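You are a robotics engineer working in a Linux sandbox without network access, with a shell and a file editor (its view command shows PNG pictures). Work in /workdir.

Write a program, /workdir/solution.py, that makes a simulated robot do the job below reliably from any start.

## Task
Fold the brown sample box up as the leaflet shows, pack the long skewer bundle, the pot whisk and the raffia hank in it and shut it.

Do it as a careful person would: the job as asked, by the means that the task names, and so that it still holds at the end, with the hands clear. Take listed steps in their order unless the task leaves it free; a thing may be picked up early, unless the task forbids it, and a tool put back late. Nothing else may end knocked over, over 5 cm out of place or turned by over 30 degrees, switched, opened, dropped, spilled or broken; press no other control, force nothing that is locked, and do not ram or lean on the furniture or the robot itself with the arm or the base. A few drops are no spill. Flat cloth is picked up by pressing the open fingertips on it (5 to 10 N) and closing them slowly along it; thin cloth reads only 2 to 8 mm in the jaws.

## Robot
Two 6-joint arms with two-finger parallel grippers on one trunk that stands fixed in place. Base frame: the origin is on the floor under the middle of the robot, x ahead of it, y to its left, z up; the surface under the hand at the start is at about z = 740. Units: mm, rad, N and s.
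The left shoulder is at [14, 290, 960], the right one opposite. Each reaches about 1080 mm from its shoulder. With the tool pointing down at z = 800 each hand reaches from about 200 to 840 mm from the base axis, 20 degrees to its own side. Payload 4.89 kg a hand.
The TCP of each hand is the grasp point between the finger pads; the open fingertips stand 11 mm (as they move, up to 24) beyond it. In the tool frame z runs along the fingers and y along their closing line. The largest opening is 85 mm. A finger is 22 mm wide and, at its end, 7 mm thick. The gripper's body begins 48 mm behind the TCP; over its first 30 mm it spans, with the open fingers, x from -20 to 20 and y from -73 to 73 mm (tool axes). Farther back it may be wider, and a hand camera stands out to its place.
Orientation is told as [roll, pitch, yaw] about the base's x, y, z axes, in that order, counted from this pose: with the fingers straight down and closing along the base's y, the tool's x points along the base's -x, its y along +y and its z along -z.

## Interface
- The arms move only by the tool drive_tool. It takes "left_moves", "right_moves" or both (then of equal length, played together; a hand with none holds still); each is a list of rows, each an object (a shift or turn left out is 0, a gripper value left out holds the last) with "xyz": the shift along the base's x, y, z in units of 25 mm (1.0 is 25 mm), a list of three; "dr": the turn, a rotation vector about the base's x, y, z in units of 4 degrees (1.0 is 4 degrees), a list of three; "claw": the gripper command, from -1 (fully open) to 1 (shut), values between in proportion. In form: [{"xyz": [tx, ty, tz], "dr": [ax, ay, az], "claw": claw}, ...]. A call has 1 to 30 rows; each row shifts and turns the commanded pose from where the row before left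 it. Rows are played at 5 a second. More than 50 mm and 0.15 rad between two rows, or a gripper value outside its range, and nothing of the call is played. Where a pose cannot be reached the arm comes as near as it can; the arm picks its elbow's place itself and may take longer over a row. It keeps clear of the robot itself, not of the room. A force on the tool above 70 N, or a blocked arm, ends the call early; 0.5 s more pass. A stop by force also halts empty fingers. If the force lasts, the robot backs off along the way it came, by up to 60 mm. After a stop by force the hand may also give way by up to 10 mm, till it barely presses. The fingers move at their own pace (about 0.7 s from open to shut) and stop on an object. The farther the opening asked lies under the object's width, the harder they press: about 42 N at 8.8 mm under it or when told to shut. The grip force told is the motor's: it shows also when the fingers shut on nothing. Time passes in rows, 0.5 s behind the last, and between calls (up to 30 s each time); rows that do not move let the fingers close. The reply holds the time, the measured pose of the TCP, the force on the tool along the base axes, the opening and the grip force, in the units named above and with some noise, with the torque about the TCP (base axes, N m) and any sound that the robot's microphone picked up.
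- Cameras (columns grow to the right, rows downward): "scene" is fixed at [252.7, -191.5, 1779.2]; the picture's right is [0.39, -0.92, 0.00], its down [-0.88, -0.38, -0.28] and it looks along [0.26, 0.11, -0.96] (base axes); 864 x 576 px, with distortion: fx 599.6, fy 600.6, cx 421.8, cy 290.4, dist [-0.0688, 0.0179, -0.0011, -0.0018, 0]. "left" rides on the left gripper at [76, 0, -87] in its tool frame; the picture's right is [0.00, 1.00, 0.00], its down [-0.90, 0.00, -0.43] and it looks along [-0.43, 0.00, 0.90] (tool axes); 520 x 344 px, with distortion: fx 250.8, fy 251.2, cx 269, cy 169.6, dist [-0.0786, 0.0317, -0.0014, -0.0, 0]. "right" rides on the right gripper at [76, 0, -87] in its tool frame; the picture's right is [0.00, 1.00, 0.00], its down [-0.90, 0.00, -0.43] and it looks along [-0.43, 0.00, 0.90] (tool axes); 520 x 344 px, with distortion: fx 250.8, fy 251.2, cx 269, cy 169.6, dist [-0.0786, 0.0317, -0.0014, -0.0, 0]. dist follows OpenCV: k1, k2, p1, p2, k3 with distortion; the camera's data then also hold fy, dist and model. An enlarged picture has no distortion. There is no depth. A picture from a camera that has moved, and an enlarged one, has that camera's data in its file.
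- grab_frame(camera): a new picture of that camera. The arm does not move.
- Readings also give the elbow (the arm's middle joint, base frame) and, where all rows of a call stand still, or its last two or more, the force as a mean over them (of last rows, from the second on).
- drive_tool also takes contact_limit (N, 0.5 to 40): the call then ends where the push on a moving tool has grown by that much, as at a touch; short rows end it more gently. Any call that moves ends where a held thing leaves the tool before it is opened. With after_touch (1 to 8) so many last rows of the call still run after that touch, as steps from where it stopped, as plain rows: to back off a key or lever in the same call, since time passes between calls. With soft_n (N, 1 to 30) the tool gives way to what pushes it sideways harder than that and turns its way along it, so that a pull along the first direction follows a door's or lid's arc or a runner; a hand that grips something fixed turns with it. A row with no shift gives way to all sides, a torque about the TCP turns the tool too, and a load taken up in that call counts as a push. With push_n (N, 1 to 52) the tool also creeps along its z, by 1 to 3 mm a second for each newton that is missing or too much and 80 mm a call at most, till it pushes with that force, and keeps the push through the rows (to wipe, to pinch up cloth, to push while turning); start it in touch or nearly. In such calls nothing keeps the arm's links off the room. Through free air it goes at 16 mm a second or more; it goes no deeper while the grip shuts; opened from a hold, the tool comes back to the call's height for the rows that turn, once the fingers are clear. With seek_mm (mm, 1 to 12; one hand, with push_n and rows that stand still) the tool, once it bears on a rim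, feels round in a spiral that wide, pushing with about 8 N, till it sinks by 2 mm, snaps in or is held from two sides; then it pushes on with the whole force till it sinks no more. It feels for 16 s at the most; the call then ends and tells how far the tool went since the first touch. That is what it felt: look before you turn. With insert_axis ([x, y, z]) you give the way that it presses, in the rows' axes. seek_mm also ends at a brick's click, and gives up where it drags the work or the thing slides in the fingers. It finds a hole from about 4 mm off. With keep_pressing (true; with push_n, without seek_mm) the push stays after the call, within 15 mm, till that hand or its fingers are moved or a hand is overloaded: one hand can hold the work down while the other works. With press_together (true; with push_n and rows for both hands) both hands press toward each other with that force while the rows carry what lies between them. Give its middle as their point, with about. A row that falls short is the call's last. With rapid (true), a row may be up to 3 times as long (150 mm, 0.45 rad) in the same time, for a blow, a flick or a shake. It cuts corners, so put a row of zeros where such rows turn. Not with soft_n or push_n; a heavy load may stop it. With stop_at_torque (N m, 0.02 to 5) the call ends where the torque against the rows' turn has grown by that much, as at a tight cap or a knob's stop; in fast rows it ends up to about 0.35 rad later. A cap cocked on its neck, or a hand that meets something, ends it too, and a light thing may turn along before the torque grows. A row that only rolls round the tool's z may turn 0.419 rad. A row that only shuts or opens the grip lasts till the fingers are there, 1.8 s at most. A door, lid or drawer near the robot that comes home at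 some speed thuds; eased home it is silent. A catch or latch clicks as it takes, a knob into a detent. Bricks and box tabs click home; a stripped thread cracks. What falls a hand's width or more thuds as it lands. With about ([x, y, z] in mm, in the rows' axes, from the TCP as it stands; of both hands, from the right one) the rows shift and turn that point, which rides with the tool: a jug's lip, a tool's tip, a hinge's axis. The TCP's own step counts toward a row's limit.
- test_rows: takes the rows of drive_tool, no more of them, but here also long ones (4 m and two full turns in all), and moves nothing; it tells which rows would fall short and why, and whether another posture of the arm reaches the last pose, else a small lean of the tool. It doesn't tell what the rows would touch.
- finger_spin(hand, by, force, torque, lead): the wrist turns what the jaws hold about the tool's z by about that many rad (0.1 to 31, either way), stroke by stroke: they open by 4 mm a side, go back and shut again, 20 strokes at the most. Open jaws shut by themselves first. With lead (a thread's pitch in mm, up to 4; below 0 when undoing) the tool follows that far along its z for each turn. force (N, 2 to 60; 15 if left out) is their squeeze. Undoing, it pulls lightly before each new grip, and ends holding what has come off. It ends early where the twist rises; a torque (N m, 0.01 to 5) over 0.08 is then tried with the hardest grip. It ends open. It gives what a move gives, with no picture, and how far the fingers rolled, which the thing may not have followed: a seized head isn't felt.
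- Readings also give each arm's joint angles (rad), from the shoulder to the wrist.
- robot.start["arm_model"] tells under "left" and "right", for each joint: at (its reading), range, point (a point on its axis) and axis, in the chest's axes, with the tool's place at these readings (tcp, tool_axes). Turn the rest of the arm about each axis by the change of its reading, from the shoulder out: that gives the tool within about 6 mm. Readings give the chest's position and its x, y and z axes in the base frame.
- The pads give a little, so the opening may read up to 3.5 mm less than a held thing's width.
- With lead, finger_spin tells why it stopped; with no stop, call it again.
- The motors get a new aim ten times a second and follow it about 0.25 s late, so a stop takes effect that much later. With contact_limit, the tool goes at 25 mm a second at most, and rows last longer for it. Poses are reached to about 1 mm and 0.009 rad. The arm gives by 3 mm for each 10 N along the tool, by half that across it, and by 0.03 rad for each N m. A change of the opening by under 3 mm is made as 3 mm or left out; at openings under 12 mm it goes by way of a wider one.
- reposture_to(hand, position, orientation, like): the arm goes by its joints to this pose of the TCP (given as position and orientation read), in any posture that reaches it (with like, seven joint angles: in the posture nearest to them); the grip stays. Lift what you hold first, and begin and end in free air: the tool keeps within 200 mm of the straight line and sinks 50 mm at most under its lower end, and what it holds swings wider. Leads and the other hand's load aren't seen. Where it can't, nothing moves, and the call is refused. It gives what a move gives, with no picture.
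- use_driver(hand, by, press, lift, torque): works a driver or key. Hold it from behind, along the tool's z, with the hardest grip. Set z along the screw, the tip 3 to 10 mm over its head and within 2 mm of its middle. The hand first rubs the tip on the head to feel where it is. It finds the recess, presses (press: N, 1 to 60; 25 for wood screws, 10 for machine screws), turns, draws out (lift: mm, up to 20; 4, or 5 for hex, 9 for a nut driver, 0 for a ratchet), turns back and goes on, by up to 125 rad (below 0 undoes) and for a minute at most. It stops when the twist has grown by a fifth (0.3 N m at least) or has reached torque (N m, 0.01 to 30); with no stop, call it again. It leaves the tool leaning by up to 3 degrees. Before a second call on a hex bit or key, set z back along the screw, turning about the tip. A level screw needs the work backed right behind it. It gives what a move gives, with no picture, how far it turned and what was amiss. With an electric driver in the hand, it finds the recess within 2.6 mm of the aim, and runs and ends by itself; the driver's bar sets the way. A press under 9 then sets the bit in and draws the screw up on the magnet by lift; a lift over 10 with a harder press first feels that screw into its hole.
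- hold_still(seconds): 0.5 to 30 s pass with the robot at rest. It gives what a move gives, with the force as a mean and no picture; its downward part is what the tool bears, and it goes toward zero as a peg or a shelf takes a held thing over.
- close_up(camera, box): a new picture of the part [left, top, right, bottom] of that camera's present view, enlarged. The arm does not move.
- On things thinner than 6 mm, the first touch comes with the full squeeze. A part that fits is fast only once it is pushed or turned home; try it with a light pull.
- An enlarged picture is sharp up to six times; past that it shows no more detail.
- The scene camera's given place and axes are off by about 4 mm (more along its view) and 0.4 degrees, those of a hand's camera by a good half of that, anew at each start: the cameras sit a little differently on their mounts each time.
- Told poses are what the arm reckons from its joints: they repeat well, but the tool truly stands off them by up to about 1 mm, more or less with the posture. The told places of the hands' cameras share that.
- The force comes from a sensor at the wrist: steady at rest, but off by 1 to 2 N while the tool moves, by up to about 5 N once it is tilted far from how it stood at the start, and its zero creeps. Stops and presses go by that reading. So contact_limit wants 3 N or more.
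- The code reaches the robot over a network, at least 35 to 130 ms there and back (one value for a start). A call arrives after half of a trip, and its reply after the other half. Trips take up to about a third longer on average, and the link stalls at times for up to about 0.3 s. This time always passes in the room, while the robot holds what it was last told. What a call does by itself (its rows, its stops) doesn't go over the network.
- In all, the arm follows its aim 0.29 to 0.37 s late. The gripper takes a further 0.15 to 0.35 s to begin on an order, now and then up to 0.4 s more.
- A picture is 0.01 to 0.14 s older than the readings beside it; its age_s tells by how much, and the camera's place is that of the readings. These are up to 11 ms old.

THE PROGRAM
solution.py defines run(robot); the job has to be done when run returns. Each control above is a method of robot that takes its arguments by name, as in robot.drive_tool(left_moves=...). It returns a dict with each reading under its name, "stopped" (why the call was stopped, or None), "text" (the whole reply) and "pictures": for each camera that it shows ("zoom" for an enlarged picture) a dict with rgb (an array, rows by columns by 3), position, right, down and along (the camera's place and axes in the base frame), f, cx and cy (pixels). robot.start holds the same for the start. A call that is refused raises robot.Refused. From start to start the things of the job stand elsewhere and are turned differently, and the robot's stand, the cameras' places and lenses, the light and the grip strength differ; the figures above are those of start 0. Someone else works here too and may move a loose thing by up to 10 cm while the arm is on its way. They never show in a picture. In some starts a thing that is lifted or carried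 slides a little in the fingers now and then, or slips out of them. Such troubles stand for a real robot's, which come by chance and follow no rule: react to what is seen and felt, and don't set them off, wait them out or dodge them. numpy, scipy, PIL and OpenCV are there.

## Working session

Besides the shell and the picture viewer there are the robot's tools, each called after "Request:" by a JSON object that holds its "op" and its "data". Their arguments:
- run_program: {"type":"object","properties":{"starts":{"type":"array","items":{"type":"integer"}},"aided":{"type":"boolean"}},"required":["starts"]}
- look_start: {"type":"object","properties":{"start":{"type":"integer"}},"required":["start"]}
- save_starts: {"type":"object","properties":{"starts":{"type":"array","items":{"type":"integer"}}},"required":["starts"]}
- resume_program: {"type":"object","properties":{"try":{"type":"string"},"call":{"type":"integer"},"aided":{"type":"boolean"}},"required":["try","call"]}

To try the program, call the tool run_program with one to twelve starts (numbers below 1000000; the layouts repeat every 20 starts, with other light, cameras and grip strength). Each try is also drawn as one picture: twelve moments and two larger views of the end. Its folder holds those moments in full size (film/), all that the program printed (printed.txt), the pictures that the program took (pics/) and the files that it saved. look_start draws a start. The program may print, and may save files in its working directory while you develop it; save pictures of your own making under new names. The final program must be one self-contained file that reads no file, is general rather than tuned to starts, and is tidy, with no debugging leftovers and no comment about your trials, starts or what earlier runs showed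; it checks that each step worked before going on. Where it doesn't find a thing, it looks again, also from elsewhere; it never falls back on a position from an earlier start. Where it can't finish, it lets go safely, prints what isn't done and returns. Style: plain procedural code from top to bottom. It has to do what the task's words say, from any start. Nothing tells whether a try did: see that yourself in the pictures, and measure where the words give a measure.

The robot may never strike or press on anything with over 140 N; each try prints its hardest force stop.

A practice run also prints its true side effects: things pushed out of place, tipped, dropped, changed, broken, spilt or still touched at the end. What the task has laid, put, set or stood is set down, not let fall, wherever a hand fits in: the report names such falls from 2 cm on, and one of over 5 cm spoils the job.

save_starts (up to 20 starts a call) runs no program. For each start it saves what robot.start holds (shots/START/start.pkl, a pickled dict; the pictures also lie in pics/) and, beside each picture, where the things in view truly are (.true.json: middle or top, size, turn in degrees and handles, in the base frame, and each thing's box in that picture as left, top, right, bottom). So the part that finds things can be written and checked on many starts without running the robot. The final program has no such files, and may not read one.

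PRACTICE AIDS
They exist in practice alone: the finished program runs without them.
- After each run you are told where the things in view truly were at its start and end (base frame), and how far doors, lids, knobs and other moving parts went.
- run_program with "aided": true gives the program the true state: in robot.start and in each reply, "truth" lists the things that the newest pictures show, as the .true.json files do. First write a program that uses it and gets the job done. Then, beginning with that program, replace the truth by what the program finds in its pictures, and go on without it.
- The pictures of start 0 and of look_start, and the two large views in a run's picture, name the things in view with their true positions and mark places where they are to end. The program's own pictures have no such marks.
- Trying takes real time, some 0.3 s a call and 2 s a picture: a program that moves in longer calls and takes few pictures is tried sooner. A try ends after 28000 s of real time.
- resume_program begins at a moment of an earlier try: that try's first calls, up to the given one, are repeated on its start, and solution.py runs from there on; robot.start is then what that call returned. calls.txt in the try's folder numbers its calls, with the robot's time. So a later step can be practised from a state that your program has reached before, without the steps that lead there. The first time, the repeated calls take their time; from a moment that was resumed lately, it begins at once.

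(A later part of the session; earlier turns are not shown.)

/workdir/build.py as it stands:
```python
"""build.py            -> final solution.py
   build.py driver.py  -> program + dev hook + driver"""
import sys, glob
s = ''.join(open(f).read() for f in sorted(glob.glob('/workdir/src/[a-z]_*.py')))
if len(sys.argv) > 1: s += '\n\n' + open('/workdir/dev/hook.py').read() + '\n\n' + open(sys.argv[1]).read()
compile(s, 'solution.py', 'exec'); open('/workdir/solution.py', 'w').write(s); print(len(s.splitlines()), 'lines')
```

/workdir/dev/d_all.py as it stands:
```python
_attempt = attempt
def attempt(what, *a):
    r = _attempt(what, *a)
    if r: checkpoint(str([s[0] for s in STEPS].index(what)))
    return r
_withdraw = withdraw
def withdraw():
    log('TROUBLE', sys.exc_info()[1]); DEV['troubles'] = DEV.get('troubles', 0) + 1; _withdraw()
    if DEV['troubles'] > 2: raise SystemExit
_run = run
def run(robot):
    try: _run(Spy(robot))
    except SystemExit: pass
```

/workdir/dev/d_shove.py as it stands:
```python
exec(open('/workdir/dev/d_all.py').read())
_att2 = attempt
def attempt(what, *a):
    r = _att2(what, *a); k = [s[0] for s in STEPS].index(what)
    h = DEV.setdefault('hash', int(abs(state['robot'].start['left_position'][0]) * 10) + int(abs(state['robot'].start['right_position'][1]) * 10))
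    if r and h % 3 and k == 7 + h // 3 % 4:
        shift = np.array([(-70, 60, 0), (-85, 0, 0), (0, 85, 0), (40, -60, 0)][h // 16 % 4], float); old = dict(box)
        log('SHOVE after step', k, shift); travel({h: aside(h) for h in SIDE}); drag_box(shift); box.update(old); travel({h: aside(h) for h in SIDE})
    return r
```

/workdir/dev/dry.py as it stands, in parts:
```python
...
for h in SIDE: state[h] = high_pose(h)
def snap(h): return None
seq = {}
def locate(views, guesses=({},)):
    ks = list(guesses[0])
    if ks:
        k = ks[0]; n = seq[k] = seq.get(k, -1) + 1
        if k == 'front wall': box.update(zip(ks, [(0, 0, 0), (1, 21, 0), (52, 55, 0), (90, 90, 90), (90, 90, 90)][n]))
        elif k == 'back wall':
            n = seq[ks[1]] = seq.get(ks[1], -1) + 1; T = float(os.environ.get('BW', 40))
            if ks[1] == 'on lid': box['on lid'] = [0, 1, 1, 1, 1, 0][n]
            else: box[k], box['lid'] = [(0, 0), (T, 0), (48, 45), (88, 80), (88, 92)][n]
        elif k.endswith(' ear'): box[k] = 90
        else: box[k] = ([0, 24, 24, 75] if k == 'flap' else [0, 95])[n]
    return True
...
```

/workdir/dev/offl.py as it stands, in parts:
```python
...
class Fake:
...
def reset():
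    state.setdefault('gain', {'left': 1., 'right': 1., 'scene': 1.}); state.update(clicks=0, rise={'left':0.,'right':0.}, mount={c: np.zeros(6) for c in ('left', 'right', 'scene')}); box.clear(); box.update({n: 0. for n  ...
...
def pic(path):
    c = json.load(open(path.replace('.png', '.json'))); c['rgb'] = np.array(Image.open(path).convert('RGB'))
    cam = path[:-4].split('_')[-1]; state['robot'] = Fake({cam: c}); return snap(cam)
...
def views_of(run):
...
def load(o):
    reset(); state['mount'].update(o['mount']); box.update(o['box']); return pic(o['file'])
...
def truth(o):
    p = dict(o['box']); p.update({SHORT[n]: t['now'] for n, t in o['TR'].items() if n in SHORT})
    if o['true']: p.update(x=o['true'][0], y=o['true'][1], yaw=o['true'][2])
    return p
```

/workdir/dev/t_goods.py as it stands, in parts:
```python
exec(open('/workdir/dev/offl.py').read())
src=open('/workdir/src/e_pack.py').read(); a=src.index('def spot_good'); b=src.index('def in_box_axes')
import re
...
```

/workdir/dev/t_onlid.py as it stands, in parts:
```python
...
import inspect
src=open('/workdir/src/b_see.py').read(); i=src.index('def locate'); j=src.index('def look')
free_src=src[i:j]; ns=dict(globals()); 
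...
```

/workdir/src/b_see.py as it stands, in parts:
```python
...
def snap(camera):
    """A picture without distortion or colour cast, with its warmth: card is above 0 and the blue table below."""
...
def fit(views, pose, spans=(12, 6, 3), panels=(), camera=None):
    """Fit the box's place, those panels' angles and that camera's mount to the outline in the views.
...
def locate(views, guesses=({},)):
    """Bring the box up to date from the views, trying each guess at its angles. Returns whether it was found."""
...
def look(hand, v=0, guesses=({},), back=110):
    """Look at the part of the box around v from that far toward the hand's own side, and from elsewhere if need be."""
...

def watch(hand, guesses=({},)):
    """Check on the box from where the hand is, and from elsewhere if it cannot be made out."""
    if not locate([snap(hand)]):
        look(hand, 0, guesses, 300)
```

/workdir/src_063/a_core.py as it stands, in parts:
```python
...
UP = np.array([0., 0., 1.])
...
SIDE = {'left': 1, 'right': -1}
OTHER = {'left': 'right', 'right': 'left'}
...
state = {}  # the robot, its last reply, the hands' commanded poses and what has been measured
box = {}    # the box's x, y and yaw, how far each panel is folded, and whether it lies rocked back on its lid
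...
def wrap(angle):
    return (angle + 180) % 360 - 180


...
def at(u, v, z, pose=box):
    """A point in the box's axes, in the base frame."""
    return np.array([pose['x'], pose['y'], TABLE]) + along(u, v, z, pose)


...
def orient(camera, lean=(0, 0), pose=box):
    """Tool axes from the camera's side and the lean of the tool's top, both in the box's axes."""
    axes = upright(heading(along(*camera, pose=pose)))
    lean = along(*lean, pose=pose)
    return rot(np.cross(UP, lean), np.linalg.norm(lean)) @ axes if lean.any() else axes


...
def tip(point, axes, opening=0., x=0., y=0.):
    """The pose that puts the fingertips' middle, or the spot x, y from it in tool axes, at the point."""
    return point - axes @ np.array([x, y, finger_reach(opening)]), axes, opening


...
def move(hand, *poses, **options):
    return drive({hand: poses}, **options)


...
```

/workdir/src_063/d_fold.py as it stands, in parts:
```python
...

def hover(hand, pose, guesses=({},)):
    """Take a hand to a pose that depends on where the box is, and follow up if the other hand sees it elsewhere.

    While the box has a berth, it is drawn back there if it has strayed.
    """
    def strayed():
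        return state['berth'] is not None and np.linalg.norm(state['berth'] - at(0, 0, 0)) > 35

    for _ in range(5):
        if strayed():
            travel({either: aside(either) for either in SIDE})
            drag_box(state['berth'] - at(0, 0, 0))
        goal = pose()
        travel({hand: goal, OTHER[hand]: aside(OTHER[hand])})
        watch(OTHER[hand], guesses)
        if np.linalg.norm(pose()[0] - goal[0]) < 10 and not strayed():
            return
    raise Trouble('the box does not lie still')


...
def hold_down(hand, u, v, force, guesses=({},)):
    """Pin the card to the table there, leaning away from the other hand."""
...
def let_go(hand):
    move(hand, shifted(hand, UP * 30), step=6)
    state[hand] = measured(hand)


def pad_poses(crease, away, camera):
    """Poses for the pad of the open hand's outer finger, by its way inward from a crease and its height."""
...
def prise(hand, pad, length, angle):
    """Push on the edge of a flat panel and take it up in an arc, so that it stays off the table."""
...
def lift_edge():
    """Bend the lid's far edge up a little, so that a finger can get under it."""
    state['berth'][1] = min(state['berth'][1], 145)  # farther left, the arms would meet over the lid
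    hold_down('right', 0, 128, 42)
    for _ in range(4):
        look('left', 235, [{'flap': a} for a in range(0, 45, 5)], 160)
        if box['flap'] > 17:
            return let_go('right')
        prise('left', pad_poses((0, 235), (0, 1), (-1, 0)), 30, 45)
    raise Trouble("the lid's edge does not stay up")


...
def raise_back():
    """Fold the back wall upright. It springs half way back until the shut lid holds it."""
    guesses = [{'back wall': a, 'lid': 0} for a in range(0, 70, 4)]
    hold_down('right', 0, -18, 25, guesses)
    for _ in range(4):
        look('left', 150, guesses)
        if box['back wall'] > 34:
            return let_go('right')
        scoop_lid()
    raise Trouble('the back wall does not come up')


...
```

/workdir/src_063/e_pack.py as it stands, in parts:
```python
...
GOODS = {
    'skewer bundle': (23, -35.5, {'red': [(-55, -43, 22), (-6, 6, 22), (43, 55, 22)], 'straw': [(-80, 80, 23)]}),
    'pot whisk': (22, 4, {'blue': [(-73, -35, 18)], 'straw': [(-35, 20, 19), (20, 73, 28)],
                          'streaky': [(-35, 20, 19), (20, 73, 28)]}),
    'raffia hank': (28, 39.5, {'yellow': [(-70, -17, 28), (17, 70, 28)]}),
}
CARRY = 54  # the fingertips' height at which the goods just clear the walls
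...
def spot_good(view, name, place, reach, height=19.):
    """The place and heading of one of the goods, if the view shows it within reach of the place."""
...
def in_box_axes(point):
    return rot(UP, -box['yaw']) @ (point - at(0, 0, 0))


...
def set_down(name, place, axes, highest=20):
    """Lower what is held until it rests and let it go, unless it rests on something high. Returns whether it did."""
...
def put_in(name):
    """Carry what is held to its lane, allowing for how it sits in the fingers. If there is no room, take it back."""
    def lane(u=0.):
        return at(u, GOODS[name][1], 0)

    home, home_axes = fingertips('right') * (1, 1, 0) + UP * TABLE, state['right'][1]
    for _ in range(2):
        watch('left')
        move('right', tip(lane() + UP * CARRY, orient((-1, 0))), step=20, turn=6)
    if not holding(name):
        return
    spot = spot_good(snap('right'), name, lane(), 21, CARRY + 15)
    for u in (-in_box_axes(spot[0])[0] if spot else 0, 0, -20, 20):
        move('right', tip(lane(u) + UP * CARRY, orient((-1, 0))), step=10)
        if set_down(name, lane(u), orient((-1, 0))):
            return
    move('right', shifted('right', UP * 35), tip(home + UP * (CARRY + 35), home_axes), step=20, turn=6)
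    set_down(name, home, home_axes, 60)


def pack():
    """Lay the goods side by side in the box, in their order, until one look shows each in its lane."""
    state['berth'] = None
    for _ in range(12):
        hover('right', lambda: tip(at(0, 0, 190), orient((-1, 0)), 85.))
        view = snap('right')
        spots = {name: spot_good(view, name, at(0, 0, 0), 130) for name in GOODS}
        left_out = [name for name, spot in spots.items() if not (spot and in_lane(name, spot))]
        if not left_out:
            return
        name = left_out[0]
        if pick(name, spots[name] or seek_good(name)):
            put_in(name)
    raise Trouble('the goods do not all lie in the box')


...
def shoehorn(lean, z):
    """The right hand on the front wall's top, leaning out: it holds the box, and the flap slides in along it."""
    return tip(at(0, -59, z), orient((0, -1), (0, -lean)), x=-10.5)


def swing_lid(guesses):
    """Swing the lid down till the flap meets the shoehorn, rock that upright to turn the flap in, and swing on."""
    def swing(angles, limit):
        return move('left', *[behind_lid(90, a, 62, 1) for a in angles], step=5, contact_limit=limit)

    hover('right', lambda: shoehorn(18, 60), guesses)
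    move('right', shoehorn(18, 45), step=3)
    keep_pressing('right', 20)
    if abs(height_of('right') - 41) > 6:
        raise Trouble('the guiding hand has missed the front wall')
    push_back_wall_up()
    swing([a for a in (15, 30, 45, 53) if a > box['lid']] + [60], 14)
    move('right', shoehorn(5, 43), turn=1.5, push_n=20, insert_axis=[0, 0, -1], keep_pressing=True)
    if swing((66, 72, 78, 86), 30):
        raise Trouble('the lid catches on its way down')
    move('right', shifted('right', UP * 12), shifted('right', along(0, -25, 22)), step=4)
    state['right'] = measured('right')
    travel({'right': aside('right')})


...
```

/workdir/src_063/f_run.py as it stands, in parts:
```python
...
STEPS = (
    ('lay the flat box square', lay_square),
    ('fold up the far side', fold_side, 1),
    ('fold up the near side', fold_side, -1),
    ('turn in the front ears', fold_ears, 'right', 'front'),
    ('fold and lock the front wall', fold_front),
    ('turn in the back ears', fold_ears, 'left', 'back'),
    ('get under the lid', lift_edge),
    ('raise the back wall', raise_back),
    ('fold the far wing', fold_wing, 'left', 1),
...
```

View /workdir/v/m.png

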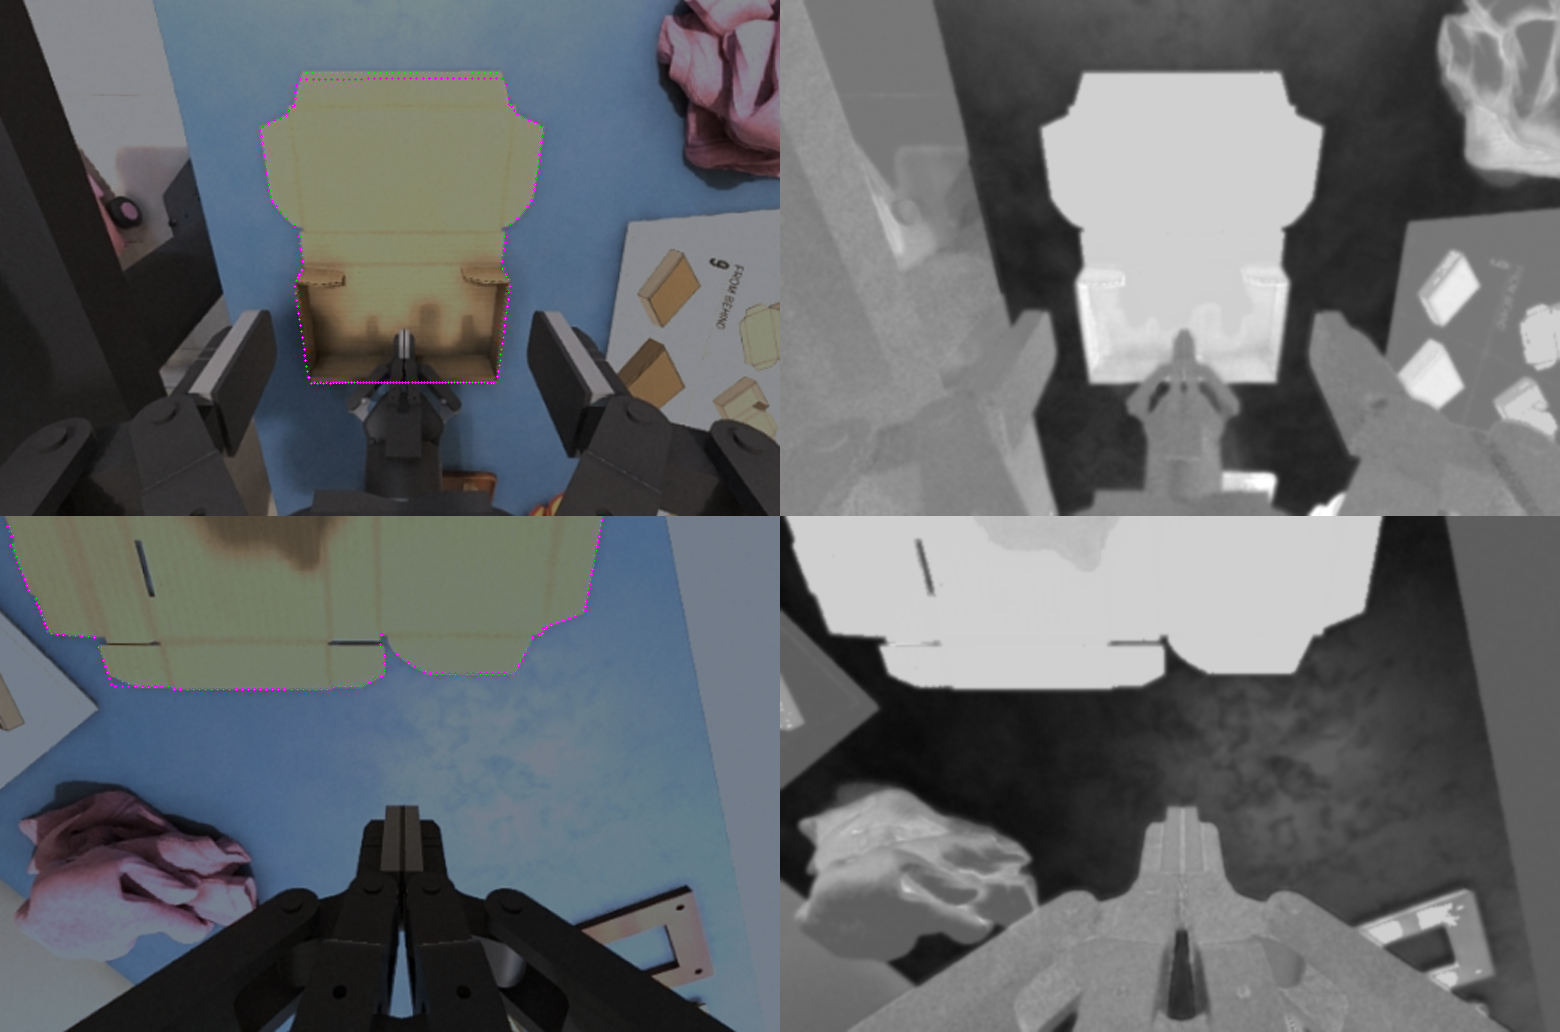

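```bash
cd /workdir; cat > dev/t_y.py <<'E'
exec(open('/workdir/dev/offl.py').read())
from multiprocessing import Pool
def one(run):
    V = views_of(run); out = []
    for i, o in enumerate(V):
        if o['where'].startswith('pack') and V[i - 1]['where'].startswith('watch') and o['true']:
            load(V[i - 1]); vl = pic(V[i - 1]['file']); vr = pic(o['file']); state['mount'].update(o['mount'])
            t = truth(o); p0 = dict(o['box']); r = [(p0['x'] - t['x'], p0['y'] - t['y'], p0['back wall'] - t['back wall'], 1)]
            for views, panels in (([vl], ['back wall']), ([vr], []), ([vr], ['back wall']), ([vl, vr], ['back wall']), ([vl, vr], [])):
                p, share = fit(views, p0, (12, 6, 3, 3), panels); r.append((p['x'] - t['x'], p['y'] - t['y'], p['back wall'] - t['back wall'], share))
            out.append((run, o['n'], r))
    return out
runs = [d.split('/')[-1] for d in sorted(glob.glob('/workdir/runs/059_*') + glob.glob('/workdir/runs/063_*')) if glob.glob(d + '/views.pkl')]
with Pool(8) as p: R = [l for out in p.map(one, runs) for l in out]
A = np.array([l[2] for l in R]); print(A.shape)
for k, name in enumerate(['as is', 'left BW free', 'right', 'right BW free', 'both BW free', 'both']):
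    print(name.ljust(14), 'mean', A[:, k].mean(0), 'std', A[:, k].std(0), 'y range', A[:, k, 1].min().round(1), A[:, k, 1].max().round(1), 'min share', A[:, k, 3].min().round(2))
seen = set()
for l in R:
    if l[0] not in seen: seen.add(l[0]); print(l[0], l[1], np.array(l[2])[:, 1].round(1), np.array(l[2])[:, 2].round(1))
E
time python3 dev/t_y.py
```

```text
(79, 6, 4)
as is          mean [-0.53 -0.9  -1.77  1.  ] std [1.49 1.84 0.84 0.  ] y range -4.9 2.7 min share 1.0
left BW free   mean [-0.59 -1.89 -2.11  1.  ] std [1.46 1.95 0.91 0.01] y range -5.7 2.7 min share 0.98
right          mean [-0.34 -0.34 -1.77  0.85] std [0.78 0.53 0.84 0.04] y range -1.3 1.2 min share 0.74
right BW free  mean [-0.34 -0.32 -1.66  0.85] std [0.82 0.53 1.1  0.04] y range -1.3 1.2 min share 0.73
both BW free   mean [-0.37 -0.42 -1.68  0.92] std [0.89 0.53 0.88 0.02] y range -1.5 1.0 min share 0.87
both           mean [-0.38 -0.53 -1.77  0.93] std [0.9  0.7  0.84 0.02] y range -1.9 1.8 min share 0.87
059_start141 280 [-1.4 -1.6 -0.8 -0.7 -0.9 -1. ] [-1.2 -1.2 -1.2 -0.5 -1.  -1.2]
059_start144 305 [-0.9 -1.4 -1.1 -1.1 -1.2 -1. ] [-2.9 -3.1 -2.9 -3.7 -3.  -2.9]
059_start145 263 [-0.6 -0.5 -0.6 -0.5 -0.6 -0.6] [-1.8 -1.8 -1.8 -0.3 -1.8 -1.8]
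059_start153 283 [-2.9 -3.1 -0.4 -0.4 -0.7 -1.5] [-2.5 -2.6 -2.5 -4.6 -1.9 -2.5]
059_start154 277 [ 0.2 -0.  -0.8 -0.8 -0.7 -0.4] [-1.5 -1.5 -1.5 -2.3 -1.7 -1.5]
059_start156 266 [-2.3 -2.3  0.1  0.1 -0.1 -0.9] [-1.2 -1.3 -1.2 -3.  -0.6 -1.2]
059_start157 289 [-2.7 -3.4 -1.2 -1.2 -1.4 -1.9] [-3.1 -3.3 -3.1 -2.9 -2.8 -3.1]
059_start158 276 [2.7 2.7 0.2 0.1 0.3 1. ] [-0.5 -0.5 -0.5 -0.9 -1.2 -0.5]
063_start160 264 [-3.5 -3.9 -0.3 -0.3 -0.5 -1.7] [-2.7 -2.8 -2.7 -1.3 -1.8 -2.7]
063_start163 301 [-4.9 -5.3 -0.2 -0.2 -0.3 -0.9] [-2.4 -2.6 -2.4 -1.3 -1.2 -2.4]
063_start164 282 [-0.2 -0.3 -0.6 -0.6 -0.6 -0.4] [-3.3 -3.3 -3.3 -0.9 -3.4 -3.3]
063_start165 266 [-1.7 -2.  -0.9 -0.9 -1.  -1.2] [-3.5 -3.6 -3.5 -2.4 -3.3 -3.5]
063_start166 273 [0.9 0.6 0.3 0.4 0.3 0.5] [-2.1 -2.2 -2.1 -0.9 -2.3 -2.1]
063_start167 274 [-3.9 -4.3 -0.6 -0.5 -0.6 -1.4] [-1.8 -2.  -1.8 -1.3 -0.9 -1.8]
063_start168 281 [-1.3 -1.7  0.9  0.9  0.7 -0.2] [-2.1 -2.2 -2.1 -0.6 -1.5 -2.1]
063_start169 304 [-0.4 -0.5  0.8  0.8  0.7  0.3] [-1.7 -1.7 -1.7 -1.  -1.4 -1.7]
063_start170 282 [-0.8 -1.1 -0.6 -0.6 -0.7 -0.7] [-0.3 -0.4 -0.3 -0.8 -0.3 -0.3]
063_start172 275 [-0.1 -0.3 -0.5 -0.4 -0.4 -0.3] [-1.5 -1.6 -1.5 -0.9 -1.6 -1.5]
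063_start179 301 [-3.1 -3.2  0.3  0.3  0.2 -0.6] [-1.6 -1.6 -1.6 -1.  -0.6 -1.6]
real	1m29.133s
user	2m52.934s
sys	0m1.153s
```

```bash
cd /workdir; cat > dev/t_keep.py <<'E'
exec(open('/workdir/dev/offl.py').read())
import re
rows = []
for d in sorted(glob.glob('/workdir/runs/063_*')):
    V = views_of(d.split('/')[-1])
    for i, o in enumerate(V[:-1]):
        if o['where'].startswith('watch') and o['true'] and not o['true'][3]:
            a, b = o['box'], V[i + 1]['box']; t = o['true']
            if np.hypot(a['x'] - b['x'], a['y'] - b['y']) < 7:
                rows.append((o['camera'], a['back wall'] > 20, a['x'] - t[0], a['y'] - t[1], wrap(a['yaw'] - t[2]), b['x'] - t[0], b['y'] - t[1], wrap(b['yaw'] - t[2])))
            else: print(d[-3:], o['n'], o['camera'], 'moved', round(a['x'] - b['x']), round(a['y'] - b['y']), 'err before', round(a['x'] - t[0]), round(a['y'] - t[1]), 'after', round(b['x'] - t[0]), round(b['y'] - t[1]))
for cam in SIDE:
    for late in (0, 1):
        A = np.array([r[2:] for r in rows if r[0] == cam and r[1] == late])
        if len(A): print(cam, late, len(A), 'rms before/after', np.sqrt((A ** 2).mean(0)), 'max', np.abs(A).max(0))
E
python3 dev/t_keep.py
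```

```text
left 0 62 rms before/after [1.39 1.49 0.27 1.39 1.68 0.28] max [3.28 4.25 0.64 3.55 4.1  0.56]
left 1 130 rms before/after [1.4  2.43 0.25 1.41 2.31 0.25] max [3.28 4.75 0.56 3.3  4.9  0.74]
right 0 24 rms before/after [2.47 1.09 0.22 0.98 1.01 0.19] max [5.81 2.73 0.4  2.11 2.19 0.37]
right 1 11 rms before/after [1.43 2.59 0.86 0.99 0.75 0.23] max [3.01 5.78 2.73 1.84 1.16 0.41]
```

```bash
cd /workdir; python3 - <<'E'
def sub(p, old, new):
    s=open(p).read(); assert s.count(old)==1, (p, old, s.count(old)); open(p,'w').write(s.replace(old,new))
sub('src/b_see.py', '''def watch(hand, guesses=({},)):
    """Check on the box from where the hand is, and from elsewhere if it cannot be made out."""
    if not locate([snap(hand)]):
        look(hand, 0, guesses, 300)
''', '''def watch(hand, guesses=({},), slack=0):
    """Check on the box from where the hand is, and from elsewhere if it cannot be made out.

    A view from afar is coarse, so a shift of less than the slack leaves the box where a closer look found it.
    """
    known = dict(box)
    if not locate([snap(hand)]):
        look(hand, 0, guesses, 300)
    elif np.linalg.norm(at(0, 0, 0) - at(0, 0, 0, known)) < slack and abs(wrap(box['yaw'] - known['yaw'])) < 2:
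        box.update(known)
''')
sub('src/d_fold.py', 'def hover(hand, pose, guesses=({},)):', 'def hover(hand, pose, guesses=({},), slack=0):')
sub('src/d_fold.py', 'watch(OTHER[hand], guesses)', 'watch(OTHER[hand], guesses, slack)')
sub('src/d_fold.py', '''    state['berth'][1] = min(state['berth'][1], 145)  # farther left, the arms would meet over the lid
    hold_down('right', 0, 128, 42)
    for _ in range(4):
        look('left', 235, [{'flap': a} for a in range(0, 45, 5)], 160)
        if box['flap'] > 17:
            return let_go('right')
        prise('left', pad_poses((0, 235), (0, 1), (-1, 0)), 30, 45)
''', '''    guesses = [{'flap': a} for a in range(0, 45, 5)]
    box.update({'back wall': 0., 'lid': 0.})
    hold_down('right', 0, 128, 42, guesses)
    look('left', 235, guesses, 160)
    for _ in range(3):
        prise('left', pad_poses((0, 235), (0, 1), (-1, 0)), 30, 45)
        look('left', 235, guesses, 160)
        if box['flap'] > 17:
            return let_go('right')
''')
sub('src/d_fold.py', '''    hold_down('right', 0, -18, 25, guesses)
    for _ in range(4):
        look('left', 150, guesses)
        if box['back wall'] > 34:
''', '''    state['berth'][1] = min(state['berth'][1], 145)  # farther left, the arms would meet over the lid
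    look('left', 150, guesses)
    if box['back wall'] < 12:
        lift_edge()
    hold_down('right', 0, -18, 25, guesses)
    for _ in range(3):
        look('left', 150, guesses)
        if box['back wall'] > 34:
''')
sub('src/f_run.py', "    ('get under the lid', lift_edge),\n", '')
sub('src/e_pack.py', '''    def lane(u=0.):
        return at(u, GOODS[name][1], 0)
''', '''    def lane(u=0., v=0.):
        return at(u, GOODS[name][1] + v, 0)
''')
sub('src/e_pack.py', "        watch('left')\n", "        watch('left', slack=7)\n")
sub('src/e_pack.py', '''    for u in (-in_box_axes(spot[0])[0] if spot else 0, 0, -20, 20):
        move('right', tip(lane(u) + UP * CARRY, orient((-1, 0))), step=10)
        if set_down(name, lane(u), orient((-1, 0))):
''', '''    middle = -in_box_axes(spot[0])[0] if spot else 0
    for place in (lane(middle), lane(middle, 4), lane(0, 2), lane(-20, 2), lane(20, 2)):
        move('right', tip(place + UP * CARRY, orient((-1, 0))), step=10)
        if set_down(name, place, orient((-1, 0))):
''')
sub('src/e_pack.py', '''        view = snap('right')
        spots =''', '''        view = snap('right')
        box.update(fit([view], box)[0])
        spots =''')
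sub('src/e_pack.py', "at(0, -59, z)", "at(0, -58.3, z)")
sub('src/e_pack.py', "hover('right', lambda: shoehorn(18, 60), guesses)", "hover('right', lambda: shoehorn(18, 60), guesses, slack=7)")
sub('dev/d_shove.py', 'k == 7 + h // 3 % 4', 'k == 6 + h // 3 % 4')
sub('dev/dry.py', "[(0, 0), (T, 0), (48, 45)", "[(0, 0), (0, 0), (T, 0), (48, 45)")
sub('dev/dry.py', "def snap(h): return None", "def snap(h): return None\ndef fit(v, p): return dict(p), 1")
E
python3 dev/dry.py 480 145; cat dev/t_goods.py; cat dev/rep.py
```

```text
fold the far wing {'r hold_down<fold_wing near back ear/coup': 11, 'r let_go<fold_up<fold_wing near back ear/coup': 17}
fold the flap {'r hold_down<fold_flap near back ear/foll': 19, 'r hold_down<fold_flap near back ear/coup': 13, 'r hold_down<fold_flap base/coup': 22, 'r let_go<fold_up<fold_flap near back ear/foll': 16}
time 675 (reach limit 817)
exec(open('/workdir/dev/offl.py').read())
src=open('/workdir/src/e_pack.py').read(); a=src.index('def spot_good'); b=src.index('def in_box_axes')
import re
exec(re.sub(r"return \(place, angle\) if certainty.*","return place, angle, certainty",src[a:b]))
for run in sys.argv[1:]:
    hit={n:[] for n in GOODS}; false={n:[0] for n in GOODS}; errs=[]
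    for o in views_of(run):
        w=o['where'].split(':')[0]
        if o['camera']!='right' or w not in ('pack','seek_good'): continue
        v=load(o)
        for n in GOODS:
            t=o['TR'].get('long skewer bundle' if 'skewer' in n else n)
            place,reach=(at(0,0,0),130) if w=='pack' else (v['position']+(200,0,0),330)
            p,a,c=spot_good(v,n,place,reach)
            if 0.3<c<0.6 or (c<0.3 and t and np.hypot(*(p[:2]-t["centre"][:2]))<20): print("  weak",o["n"],w,n,round(float(c),2))
            if t and np.hypot(*(p[:2]-t['centre'][:2]))<20: hit[n].append(c); errs.append((round(np.hypot(*(p[:2]-t['centre'][:2]))),round(abs(wrap(2*(a-t['yaw'])))/2),n[:3]))
            else: false[n].append(c)
    print(run,{n[:3]:(round(float(min(hit[n])),2),round(float(max(false[n])),2)) for n in GOODS},max(errs),max(errs,key=lambda e:e[1]))
"""rep.py run_prefix: one compact line per start"""
import sys, glob, re
for d in sorted(glob.glob(f'/workdir/runs/{sys.argv[1]}_*')):
    L = open(d + '/log.txt').read().splitlines(); T = '\n'.join(L); n = lambda p: len(re.findall(p, T))
    cp = re.findall(r'checkpoint (\d+) call (\d+)', T); loc = re.findall(r'LOCATE True \S+ at (\S+) err (\S+)', T)
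    err = max((max(abs(float(x)) for x in e.split(',')[:2]) for _, e in loc), default=0)
    rest = lambda k: ','.join(m for m in re.findall(r'LOCATE.* ' + k + r'=\S+?\((\d+)\)', T) if int(m) > 5)
    print(d[-9:], 'cp', cp[-1] if cp else '', 'box', loc[-1][0], f'maxerr {err:.0f}', 'drag', n(r'drag_box.*\n(?!.*drag_box)'), 'cage', n('CAGE'), 'stops', n('passed its limit'), 'notloc', n('LOCATE False'),
          'sides', rest('FS'), rest('NS'), 'tucks', n(r'tuck_front.*\n(?!.*tuck_front)'), 'press', n(r'press_front.*\n(?!.*press_front)'), 'wings', rest('FWG'), rest('NW'), 'flap', rest('FLA'), 'picks', n(r'pick:.*\n(?!.*(pick:|SPOT))'), 'lid', rest('LID'), 'miss', n('MISSED'))
    for l in L:
        if 'TROUBLE' in l or 'SHOVE' in l or 'out of reach' in l or 'hands gap' in l: print('     ', l[:60], '...', l[-110:] if len(l) > 170 else l[60:])
```

```bash
cd /workdir; cat > dev/t_expo.py <<'E'
exec(open('/workdir/dev/offl.py').read())
from multiprocessing import Pool
def level(f):
    a = np.array(Image.open(f).convert('RGB')).astype(np.float32); t = a[..., 2] > 1.1 * a[..., 0] + 3
    return np.median(a[t], axis=0) if t.mean() > .1 else None
def one(d):
    r = {}
    for c in SIDE:
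        L = [l for l in map(level, sorted(glob.glob(d + f'/pics/*_{c}.png'))) if l is not None]
        if L: L = np.array(L); r[c] = (np.median(L, axis=0), L[:, 1].min(), L[:, 1].max())
    return d[14:], r
with Pool(8) as p: R = p.map(one, sorted(glob.glob('/workdir/runs/05[1459]_*') + glob.glob('/workdir/runs/063_*') + glob.glob('/workdir/runs/049_*')))
for c in SIDE:
    S = sorted([(r[c][0][1], d, r[c]) for d, r in R if c in r])
    print(c, len(S), np.array([s[0] for s in S]).round(0))
    for s in S[:2] + S[-4:]: print('  ', s[1], s[2])
E
time python3 dev/t_expo.py
```

```text
left 58 [ 98. 100. 107. 109. 110. 110. 110. 110. 112. 112. 113. 116. 116. 117. 118. 119. 119. 119. 120. 120. 120. 121. 121. 121. 122. 123. 123. 124. 124. 125. 125. 126. 126. 127. 127. 128. 128. 128. 129.
 130. 130. 131. 132. 132. 133. 135. 136. 136. 136. 143. 144. 145. 146. 149. 152. 153. 155. 195.]
   059_start144 (array([ 75.,  98., 126.], dtype=float32), np.float32(70.0), np.float32(113.0))
   055_start210 (array([ 84., 100., 122.], dtype=float32), np.float32(82.0), np.float32(117.0))
   054_start135 (array([132., 152., 175.], dtype=float32), np.float32(124.0), np.float32(171.0))
   059_start159 (array([115., 153., 195.], dtype=float32), np.float32(123.0), np.float32(172.0))
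   059_start158 (array([121.5, 155. , 192. ], dtype=float32), np.float32(121.0), np.float32(170.0))
   063_start175 (array([155.5, 195. , 237. ], dtype=float32), np.float32(164.0), np.float32(229.0))
right 58 [ 84.  86.  87.  88.  88.  90.  91.  91.  92.  93.  93.  94.  94.  94.  95.  96.  97.  97.  97.  98.  98.  98.  99. 100. 100. 103. 104. 104. 104. 104. 104. 105. 105. 106. 108. 108. 109. 109. 110.
 111. 111. 112. 112. 112. 113. 113. 114. 115. 116. 117. 120. 123. 124. 124. 126. 133. 134. 138.]
   051_start125 (array([ 67.5,  84. , 102. ], dtype=float32), np.float32(63.0), np.float32(106.0))
   049_start112 (array([ 67.5,  85.5, 105. ], dtype=float32), np.float32(77.0), np.float32(95.0))
   054_start135 (array([103., 126., 147.], dtype=float32), np.float32(97.0), np.float32(141.0))
   059_start158 (array([106., 133., 157.], dtype=float32), np.float32(98.0), np.float32(154.0))
   054_start133 (array([104., 134., 168.], dtype=float32), np.float32(106.0), np.float32(154.0))
   063_start175 (array([113. , 138.5, 165. ], dtype=float32), np.float32(109.0), np.float32(157.0))
real	0m48.918s
user	1m24.793s
sys	0m9.789s
```

```bash
cd /workdir; cat > dev/t_goods2.py <<'E'
exec(open('/workdir/dev/offl.py').read())
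from multiprocessing import Pool
import re
src = open('/workdir/src/e_pack.py').read(); a = src.index('def spot_good'); b = src.index('def in_box_axes')
exec(re.sub(r"return \(place, angle\) if certainty.*", "return place, angle, certainty", src[a:b]))
def scaled(o, k):
    reset(); state['mount'].update(o['mount']); box.update(o['box'])
    c = json.load(open(o['file'].replace('.png', '.json'))); c['rgb'] = np.clip(np.array(Image.open(o['file']).convert('RGB')) * k, 0, 255).astype(np.uint8)
    state['robot'] = Fake({'right': c}); return snap('right')
def one(args):
    run, target = args
    V = [o for o in views_of(run) if o['camera'] == 'right']
    L = []
    for o in V:
        a = np.array(Image.open(o['file']).convert('RGB')).astype(np.float32); t = a[..., 2] > 1.1 * a[..., 0] + 3
        if t.mean() > .1: L.append(np.median(a[t][:, 1]))
    k = target / np.median(L) if target else 1
    hit = {n: [9] for n in GOODS}; false = {n: [0] for n in GOODS}; errs = [(0, 0, '')]
    for o in V:
        w = o['where'].split(':')[0]
        if w not in ('pack', 'seek_good'): continue
        v = scaled(o, k)
        for n in GOODS:
            t = o['TR'].get('long skewer bundle' if 'skewer' in n else n)
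            place, reach = (at(0, 0, 0), 130) if w == 'pack' else (v['position'] + (200, 0, 0), 330)
            p, a, c = spot_good(v, n, place, reach)
            if t and np.hypot(*(p[:2] - t['centre'][:2])) < 20: hit[n].append(c); errs.append((round(np.hypot(*(p[:2] - t['centre'][:2]))), round(abs(wrap(2 * (a - t['yaw']))) / 2), n[:3]))
            else: false[n].append(c)
    return run, target, round(float(k), 2), {n[:3]: (len(hit[n]) - 1, round(float(min(hit[n])), 2), round(float(max(false[n])), 2)) for n in GOODS}, max(errs)
runs = [d.split('/')[-1] for d in sorted(glob.glob('/workdir/runs/063_*')) if '175' not in d][:8]
with Pool(8) as p:
    for r in p.map(one, [(r, t) for r in runs for t in map(int, sys.argv[1:])]): print(*r)
E
time python3 dev/t_goods2.py 0 150 175
```

```text
063_start160 0 1.0 {'ske': (4, 0.77, 0.15), 'pot': (4, 0.66, 0.05), 'raf': (4, 0.76, 0.0)} (6, 5, 'pot')
063_start160 150 1.55 {'ske': (4, 0.76, 0.15), 'pot': (4, 0.67, 0.05), 'raf': (4, 0.81, 0.0)} (5, 5, 'pot')
063_start160 175 1.8 {'ske': (4, 0.72, 0.15), 'pot': (4, 0.53, 0.05), 'raf': (4, 0.73, 0.08)} (6, 5, 'pot')
063_start163 0 1.0 {'ske': (6, 0.78, 0.16), 'pot': (6, 0.66, 0.11), 'raf': (6, 0.83, 0.0)} (5, 3, 'pot')
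063_start163 150 1.34 {'ske': (6, 0.77, 0.16), 'pot': (6, 0.66, 0.12), 'raf': (6, 0.81, 0.0)} (5, 3, 'pot')
063_start163 175 1.56 {'ske': (6, 0.6, 0.16), 'pot': (6, 0.66, 0.11), 'raf': (6, 0.8, 0.06)} (5, 3, 'pot')
063_start164 0 1.0 {'ske': (4, 0.79, 0.21), 'pot': (4, 0.75, 0.2), 'raf': (4, 0.8, 0.0)} (6, 6, 'pot')
063_start164 150 1.33 {'ske': (4, 0.79, 0.21), 'pot': (4, 0.73, 0.21), 'raf': (4, 0.81, 0.0)} (6, 6, 'pot')
063_start164 175 1.56 {'ske': (4, 0.75, 0.21), 'pot': (4, 0.57, 0.21), 'raf': (4, 0.82, 0.06)} (6, 6, 'pot')
063_start165 0 1.0 {'ske': (4, 0.81, 0.16), 'pot': (4, 0.56, 0.03), 'raf': (4, 0.88, 0.0)} (5, 5, 'pot')
063_start165 150 1.49 {'ske': (4, 0.62, 0.16), 'pot': (4, 0.56, 0.05), 'raf': (4, 0.89, 0.0)} (5, 5, 'pot')
063_start165 175 1.74 {'ske': (4, 0.42, 0.16), 'pot': (4, 0.57, 0.04), 'raf': (4, 0.89, 0.04)} (4, 3, 'pot')
063_start166 0 1.0 {'ske': (4, 0.79, 0.18), 'pot': (4, 0.72, 0.1), 'raf': (4, 0.81, 0.0)} (3, 0, 'raf')
063_start166 150 1.49 {'ske': (4, 0.75, 0.18), 'pot': (4, 0.6, 0.13), 'raf': (4, 0.82, 0.0)} (3, 0, 'pot')
063_start166 175 1.74 {'ske': (4, 0.63, 0.18), 'pot': (4, 0.4, 0.11), 'raf': (4, 0.81, 0.14)} (3, 2, 'pot')
063_start167 0 1.0 {'ske': (4, 0.79, 0.18), 'pot': (4, 0.73, 0.03), 'raf': (4, 0.81, 0.0)} (6, 5, 'pot')
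063_start167 150 1.3 {'ske': (4, 0.78, 0.18), 'pot': (4, 0.66, 0.04), 'raf': (4, 0.8, 0.0)} (6, 5, 'pot')
063_start167 175 1.52 {'ske': (4, 0.67, 0.18), 'pot': (4, 0.49, 0.04), 'raf': (4, 0.8, 0.11)} (6, 5, 'pot')
063_start168 0 1.0 {'ske': (4, 0.68, 0.13), 'pot': (4, 0.76, 0.07), 'raf': (4, 0.84, 0.0)} (6, 0, 'pot')
063_start168 150 1.39 {'ske': (4, 0.68, 0.13), 'pot': (4, 0.76, 0.05), 'raf': (4, 0.84, 0.0)} (6, 0, 'pot')
063_start168 175 1.62 {'ske': (4, 0.5, 0.12), 'pot': (4, 0.52, 0.05), 'raf': (4, 0.83, 0.01)} (6, 0, 'pot')
063_start169 0 1.0 {'ske': (4, 0.77, 0.15), 'pot': (4, 0.72, 0.1), 'raf': (4, 0.88, 0.0)} (7, 5, 'pot')
063_start169 150 1.43 {'ske': (4, 0.77, 0.15), 'pot': (4, 0.72, 0.11), 'raf': (4, 0.87, 0.0)} (7, 5, 'pot')
063_start169 175 1.67 {'ske': (4, 0.73, 0.15), 'pot': (4, 0.72, 0.11), 'raf': (4, 0.86, 0.14)} (8, 6, 'pot')
real	2m10.941s
user	4m15.080s
sys	0m2.956s
```

```bash
cd /workdir
python3 build.py dev/d_shove.py
```

```text
1348 lines
```

Request:
{"op": "run_program", "data": {"starts": [175,163,167,179,181,182,186,187,191,193,194,197], "aided": true}}

```text
start 175: the program crashed; ended at 630 s after 240 calls; force stops 1, the hardest at 70 N; side effects: sample box lid is still touched; picture: runs/064_start175/film.png
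truly, at the start (base frame, mm): brown sample box middle [547.0, 204.0, 741.0], turned 63.0 degrees; long skewer bundle middle [583.0, -247.0, 755.0], turned 86.0 degrees; brown sample box inside top [546.0, 205.0, 743.0], turned 63.0 degrees; pot whisk middle [523.0, -241.0, 753.0], turned 86.0 degrees; raffia hank middle [463.0, -239.0, 753.0], turned 86.0 degrees; brown sample box front wall middle [626.0, 165.0, 741.0], turned to -0.0 degrees (shut 90.0, open 0.0); brown sample box wall top middle [646.0, 155.0, 741.0], turned to -0.0 degrees (shut 90.0, open 0.0); brown sample box right front ear middle [686.0, 281.0, 741.0], turned to 0.0 degrees (shut 90.0, open 0.0); brown sample box inner wall middle [666.0, 145.0, 741.0], turned to 0.0 degrees (shut 90.0, open 0.0); brown sample box right side middle [606.0, 321.0, 741.0], turned to 0.0 degrees (shut 90.0, open 0.0); napkin middle [795.0, -300.0, 767.0], its own corners [[794.0, -336.0, 740.0], [844.0, -298.0, 741.0], [762.0, -173.0, 749.0], [694.0, -282.0, 740.0]], 22% lying open; brown sample box back wall middle [469.0, 244.0, 741.0], turned to -0.0 degrees (shut 90.0, open 0.0); brown sample box right back ear middle [528.0, 360.0, 741.0], turned to 0.0 degrees (shut 90.0, open 0.0); leaflet middle [846.0, 54.0, 873.0], turned -85.0 degrees; brown sample box left front ear middle [569.0, 48.0, 741.0], turned to 0.0 degrees (shut 90.0, open 0.0); brown sample box left side middle [489.0, 88.0, 741.0], turned to 0.0 degrees (shut 90.0, open 0.0)
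truly, at the end (base frame, mm): brown sample box middle [491.0, 164.0, 784.0], turned 0.0 degrees; long skewer bundle middle [583.0, -247.0, 755.0], turned 86.0 degrees; brown sample box inside top [491.0, 166.0, 784.0], turned 0.0 degrees; pot whisk middle [523.0, -241.0, 753.0], turned 86.0 degrees; raffia hank middle [463.0, -239.0, 753.0], turned 86.0 degrees; brown sample box lid middle [491.0, 321.0, 741.0], turned to 0.0 degrees (shut 90.0, open 0.0); brown sample box lid flap middle [491.0, 399.0, 747.0], turned to 21.6 degrees (shut 90.0, open 0.0); brown sample box back wall middle [491.0, 238.0, 741.0], turned to 37.6 degrees (shut 90.0, open 0.0); brown sample box right lid wing middle [597.0, 324.0, 755.0], turned to 94.3 degrees (shut 90.0, open 0.0); brown sample box left lid wing middle [385.0, 323.0, 755.0], turned to 94.5 degrees (shut 90.0, open 0.0); brown sample box right back ear middle [581.0, 228.0, 759.0], turned to 90.1 degrees (shut 90.0, open 0.0); brown sample box left back ear middle [401.0, 227.0, 758.0], turned to 90.2 degrees (shut 90.0, open 0.0); brown sample box right side middle [603.0, 176.0, 799.0], turned to 90.0 degrees (shut 90.0, open 0.0); brown sample box left side middle [380.0, 176.0, 799.0], turned to 90.4 degrees (shut 90.0, open 0.0); brown sample box wall top middle [491.0, 135.0, 854.0], turned to 91.1 degrees (shut 90.0, open 0.0); brown sample box inner wall middle [491.0, 127.0, 837.0], turned to 87.8 degrees (shut 90.0, open 0.0)
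truly, parts that move: brown sample box front wall turns from 90 (shut) to 0 (open) degrees: -0 at the start, -0 to 90.8 on the way, 89.2 at the end; brown sample box wall top turns from 90 (shut) to 0 (open) degrees: -0 at the start, -0 to 98.5 on the way, 91.1 at the end; brown sample box right front ear turns from 90 (shut) to 0 (open) degrees: 0 at the start, -78.2 to 172 on the way, 89.5 at the end; brown sample box inner wall turns from 90 (shut) to 0 (open) degrees: 0 at the start, 0 to 109.7 on the way, 87.8 at the end; brown sample box right side turns from 90 (shut) to 0 (open) degrees: 0 at the start, 0 to 160.4 on the way, 90 at the end; brown sample box back wall turns from 90 (shut) to 0 (open) degrees: -0 at the start, -0.1 to 90.1 on the way, 37.6 at the end; brown sample box right back ear turns from 90 (shut) to 0 (open) degrees: 0 at the start, -78.2 to 172 on the way, 90.1 at the end; brown sample box left front ear turns from 90 (shut) to 0 (open) degrees: 0 at the start, -78.9 to 172 on the way, 89.5 at the end
Traceback (most recent call last):
  File "<string>", line 12, in run
  File "solution.py", line 1227, in run
    if not attempt(*step):
           ~~~~~~~^^^^^^^
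  File "solution.py", line 1347, in attempt
    log('SHOVE after step', k, shift); travel({h: aside(h) for h in SIDE}); drag_box(shift); box.update(old); travel({h: aside(h) for h in SIDE})
                                                                            ~~~~~~~~^^^^^^^
  File "solution.py", line 573, in drag_box
    move(hand, shifted(hand, shift * 1.18), step=10)
    ~~~~^^^^^^^^^^^^^^^^^^^^^^^^^^^^^^^^^^^^^^^^^^^^
  File "solution.py", line 1317, in move
    return _move(hand, *poses, **options)
  File "solution.py", line 193, in move
    return drive({hand: poses}, **options)
  File "solution.py", line 188, in drive
    raise Trouble(reply['stopped'])
<run_path>.Trouble: stopped in row 5 (left hand): the force on the tool passed its limit at 70 N (the readings are from after the stop); the commanded pose is now the measured one

start 163: the program ran to its end; ended at 890 s after 358 calls; force stops 0; side effects: none; picture: runs/064_start163/film.png
truly, at the start (base frame, mm): brown sample box middle [473.0, 103.0, 741.0], turned -116.0 degrees; long skewer bundle middle [494.0, -312.0, 755.0], turned -49.0 degrees; brown sample box inside top [474.0, 102.0, 743.0], turned -116.0 degrees; pot whisk middle [541.0, -274.0, 753.0], turned -49.0 degrees; raffia hank middle [585.0, -234.0, 753.0], turned -49.0 degrees; brown sample box left back ear middle [608.0, 182.0, 741.0], turned to 0.0 degrees (shut 90.0, open 0.0); goods tray middle [540.0, -273.0, 746.0], turned -49.0 degrees; brown sample box left lid wing middle [682.0, 136.0, 741.0], turned to 0.0 degrees (shut 90.0, open 0.0); brown sample box left side middle [530.0, 221.0, 741.0], turned to 0.0 degrees (shut 90.0, open 0.0); brown sample box back wall middle [552.0, 65.0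, 741.0], turned to -0.0 degrees (shut 90.0, open 0.0); brown sample box lid middle [627.0, 28.0, 741.0], turned to 0.0 degrees (shut 90.0, open 0.0); leaflet middle [910.0, 62.0, 873.0], turned -94.0 degrees; brown sample box lid flap middle [698.0, -6.0, 741.0], turned to 0.0 degrees (shut 90.0, open 0.0); brown sample box left front ear middle [449.0, 259.0, 741.0], turned to 0.0 degrees (shut 90.0, open 0.0); pink t-shirt middle [867.0, 401.0, 772.0], its own corners (two of the hem, then the upper outer ends) [[946.0, 405.0, 741.0], [874.0, 397.0, 741.0], [818.0, 499.0, 741.0], [922.0, 324.0, 741.0]], the middle of its top edge [783.0, 423.0, 745.0], 21% lying open; napkin middle [845.0, -300.0, 767.0], its own corners [[844.0, -337.0, 740.0], [894.0, -298.0, 741.0], [812.0, -174.0, 749.0], [744.0, -282.0, 740.0]], 22% lying open
truly, at the end (base frame, mm): brown sample box middle [521.0, 155.0, 741.0], turned -3.0 degrees; brown sample box inside top [521.0, 157.0, 743.0], turned -3.0 degrees; brown sample box wall top middle [518.0, 89.0, 780.0], turned to 89.2 degrees (shut 90.0, open 0.0); brown sample box lid flap middle [518.0, 97.0, 768.0], turned to 86.8 degrees (shut 90.0, open 0.0); brown sample box front wall middle [518.0, 86.0, 761.0], turned to 89.2 degrees (shut 90.0, open 0.0); brown sample box back wall middle [524.0, 225.0, 761.0], turned to 86.5 degrees (shut 90.0, open 0.0); brown sample box lid middle [521.0, 162.0, 781.0], turned to 92.0 degrees (shut 90.0, open 0.0); goods tray middle [540.0, -273.0, 746.0], turned -49.0 degrees; brown sample box left side middle [409.0, 160.0, 761.0], turned to 89.5 degrees (shut 90.0, open 0.0); brown sample box right side middle [632.0, 150.0, 761.0], turned to 91.0 degrees (shut 90.0, open 0.0); pink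 t-shirt middle [867.0, 401.0, 772.0], its own corners (two of the hem, then the upper outer ends) [[946.0, 405.0, 741.0], [874.0, 397.0, 741.0], [818.0, 499.0, 741.0], [922.0, 324.0, 741.0]], the middle of its top edge [783.0, 423.0, 745.0], 21% lying open
truly, parts that move: brown sample box left back ear turns from 90 (shut) to 0 (open) degrees: 0 at the start, -78.9 to 172 on the way, 89.2 at the end; brown sample box left lid wing turns from 90 (shut) to 0 (open) degrees: 0 at the start, 0 to 165.2 on the way, 94.9 at the end; brown sample box left side turns from 90 (shut) to 0 (open) degrees: 0 at the start, 0 to 161.1 on the way, 89.5 at the end; brown sample box back wall turns from 90 (shut) to 0 (open) degrees: -0 at the start, -0.1 to 91.2 on the way, 86.5 at the end; brown sample box lid turns from 90 (shut) to 0 (open) degrees: 0 at the start, -0.2 to 93.1 on the way, 92 at the end; brown sample box lid flap turns from 90 (shut) to 0 (open) degrees: 0 at the start, 0 to 133.2 on the way, 86.8 at the end; brown sample box left front ear turns from 90 (shut) to 0 (open) degrees: 0 at the start, -78.9 to 172 on the way, 89.5 at the end; brown sample box front wall turns from 90 (shut) to 0 (open) degrees: -0 at the start, -0 to 90.7 on the way, 89.2 at the end
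The box is folded, packed and shut.

start 167: the program ran to its end; ended at 1109 s after 449 calls; force stops 0; side effects: none; picture: runs/064_start167/film.png
truly, at the start (base frame, mm): brown sample box middle [512.0, 115.0, 741.0], turned -91.0 degrees; long skewer bundle middle [465.0, -303.0, 755.0], turned -83.0 degrees; brown sample box inside top [514.0, 115.0, 743.0], turned -91.0 degrees; pot whisk middle [525.0, -297.0, 753.0], turned -83.0 degrees; raffia hank middle [584.0, -289.0, 753.0], turned -83.0 degrees; goods tray middle [524.0, -296.0, 746.0], turned -83.0 degrees; brown sample box back wall middle [600.0, 114.0, 741.0], turned to -0.0 degrees (shut 90.0, open 0.0); brown sample box front wall middle [424.0, 116.0, 741.0], turned to -0.0 degrees (shut 90.0, open 0.0); brown sample box left side middle [513.0, 246.0, 741.0], turned to 0.0 degrees (shut 90.0, open 0.0); brown sample box left back ear middle [601.0, 245.0, 741.0], turned to 0.0 degrees (shut 90.0, open 0.0); brown sample box lid middle [683.0, 114.0, 741.0], turned to 0.0 degrees (shut 90.0, open 0.0); brown sample box right side middle [511.0, -16.0, 741.0], turned to 0.0 degrees (shut 90.0, open 0.0); brown sample box wall top middle [402.0, 116.0, 741.0], turned to -0.0 degrees (shut 90.0, open 0.0); brown sample box right back ear middle [598.0, -16.0, 741.0], turned to 0.0 degrees (shut 90.0, open 0.0); brown sample box inner wall middle [380.0, 116.0, 741.0], turned to 0.0 degrees (shut 90.0, open 0.0); brown sample box left front ear middle [424.0, 246.0, 741.0], turned to 0.0 degrees (shut 90.0, open 0.0)
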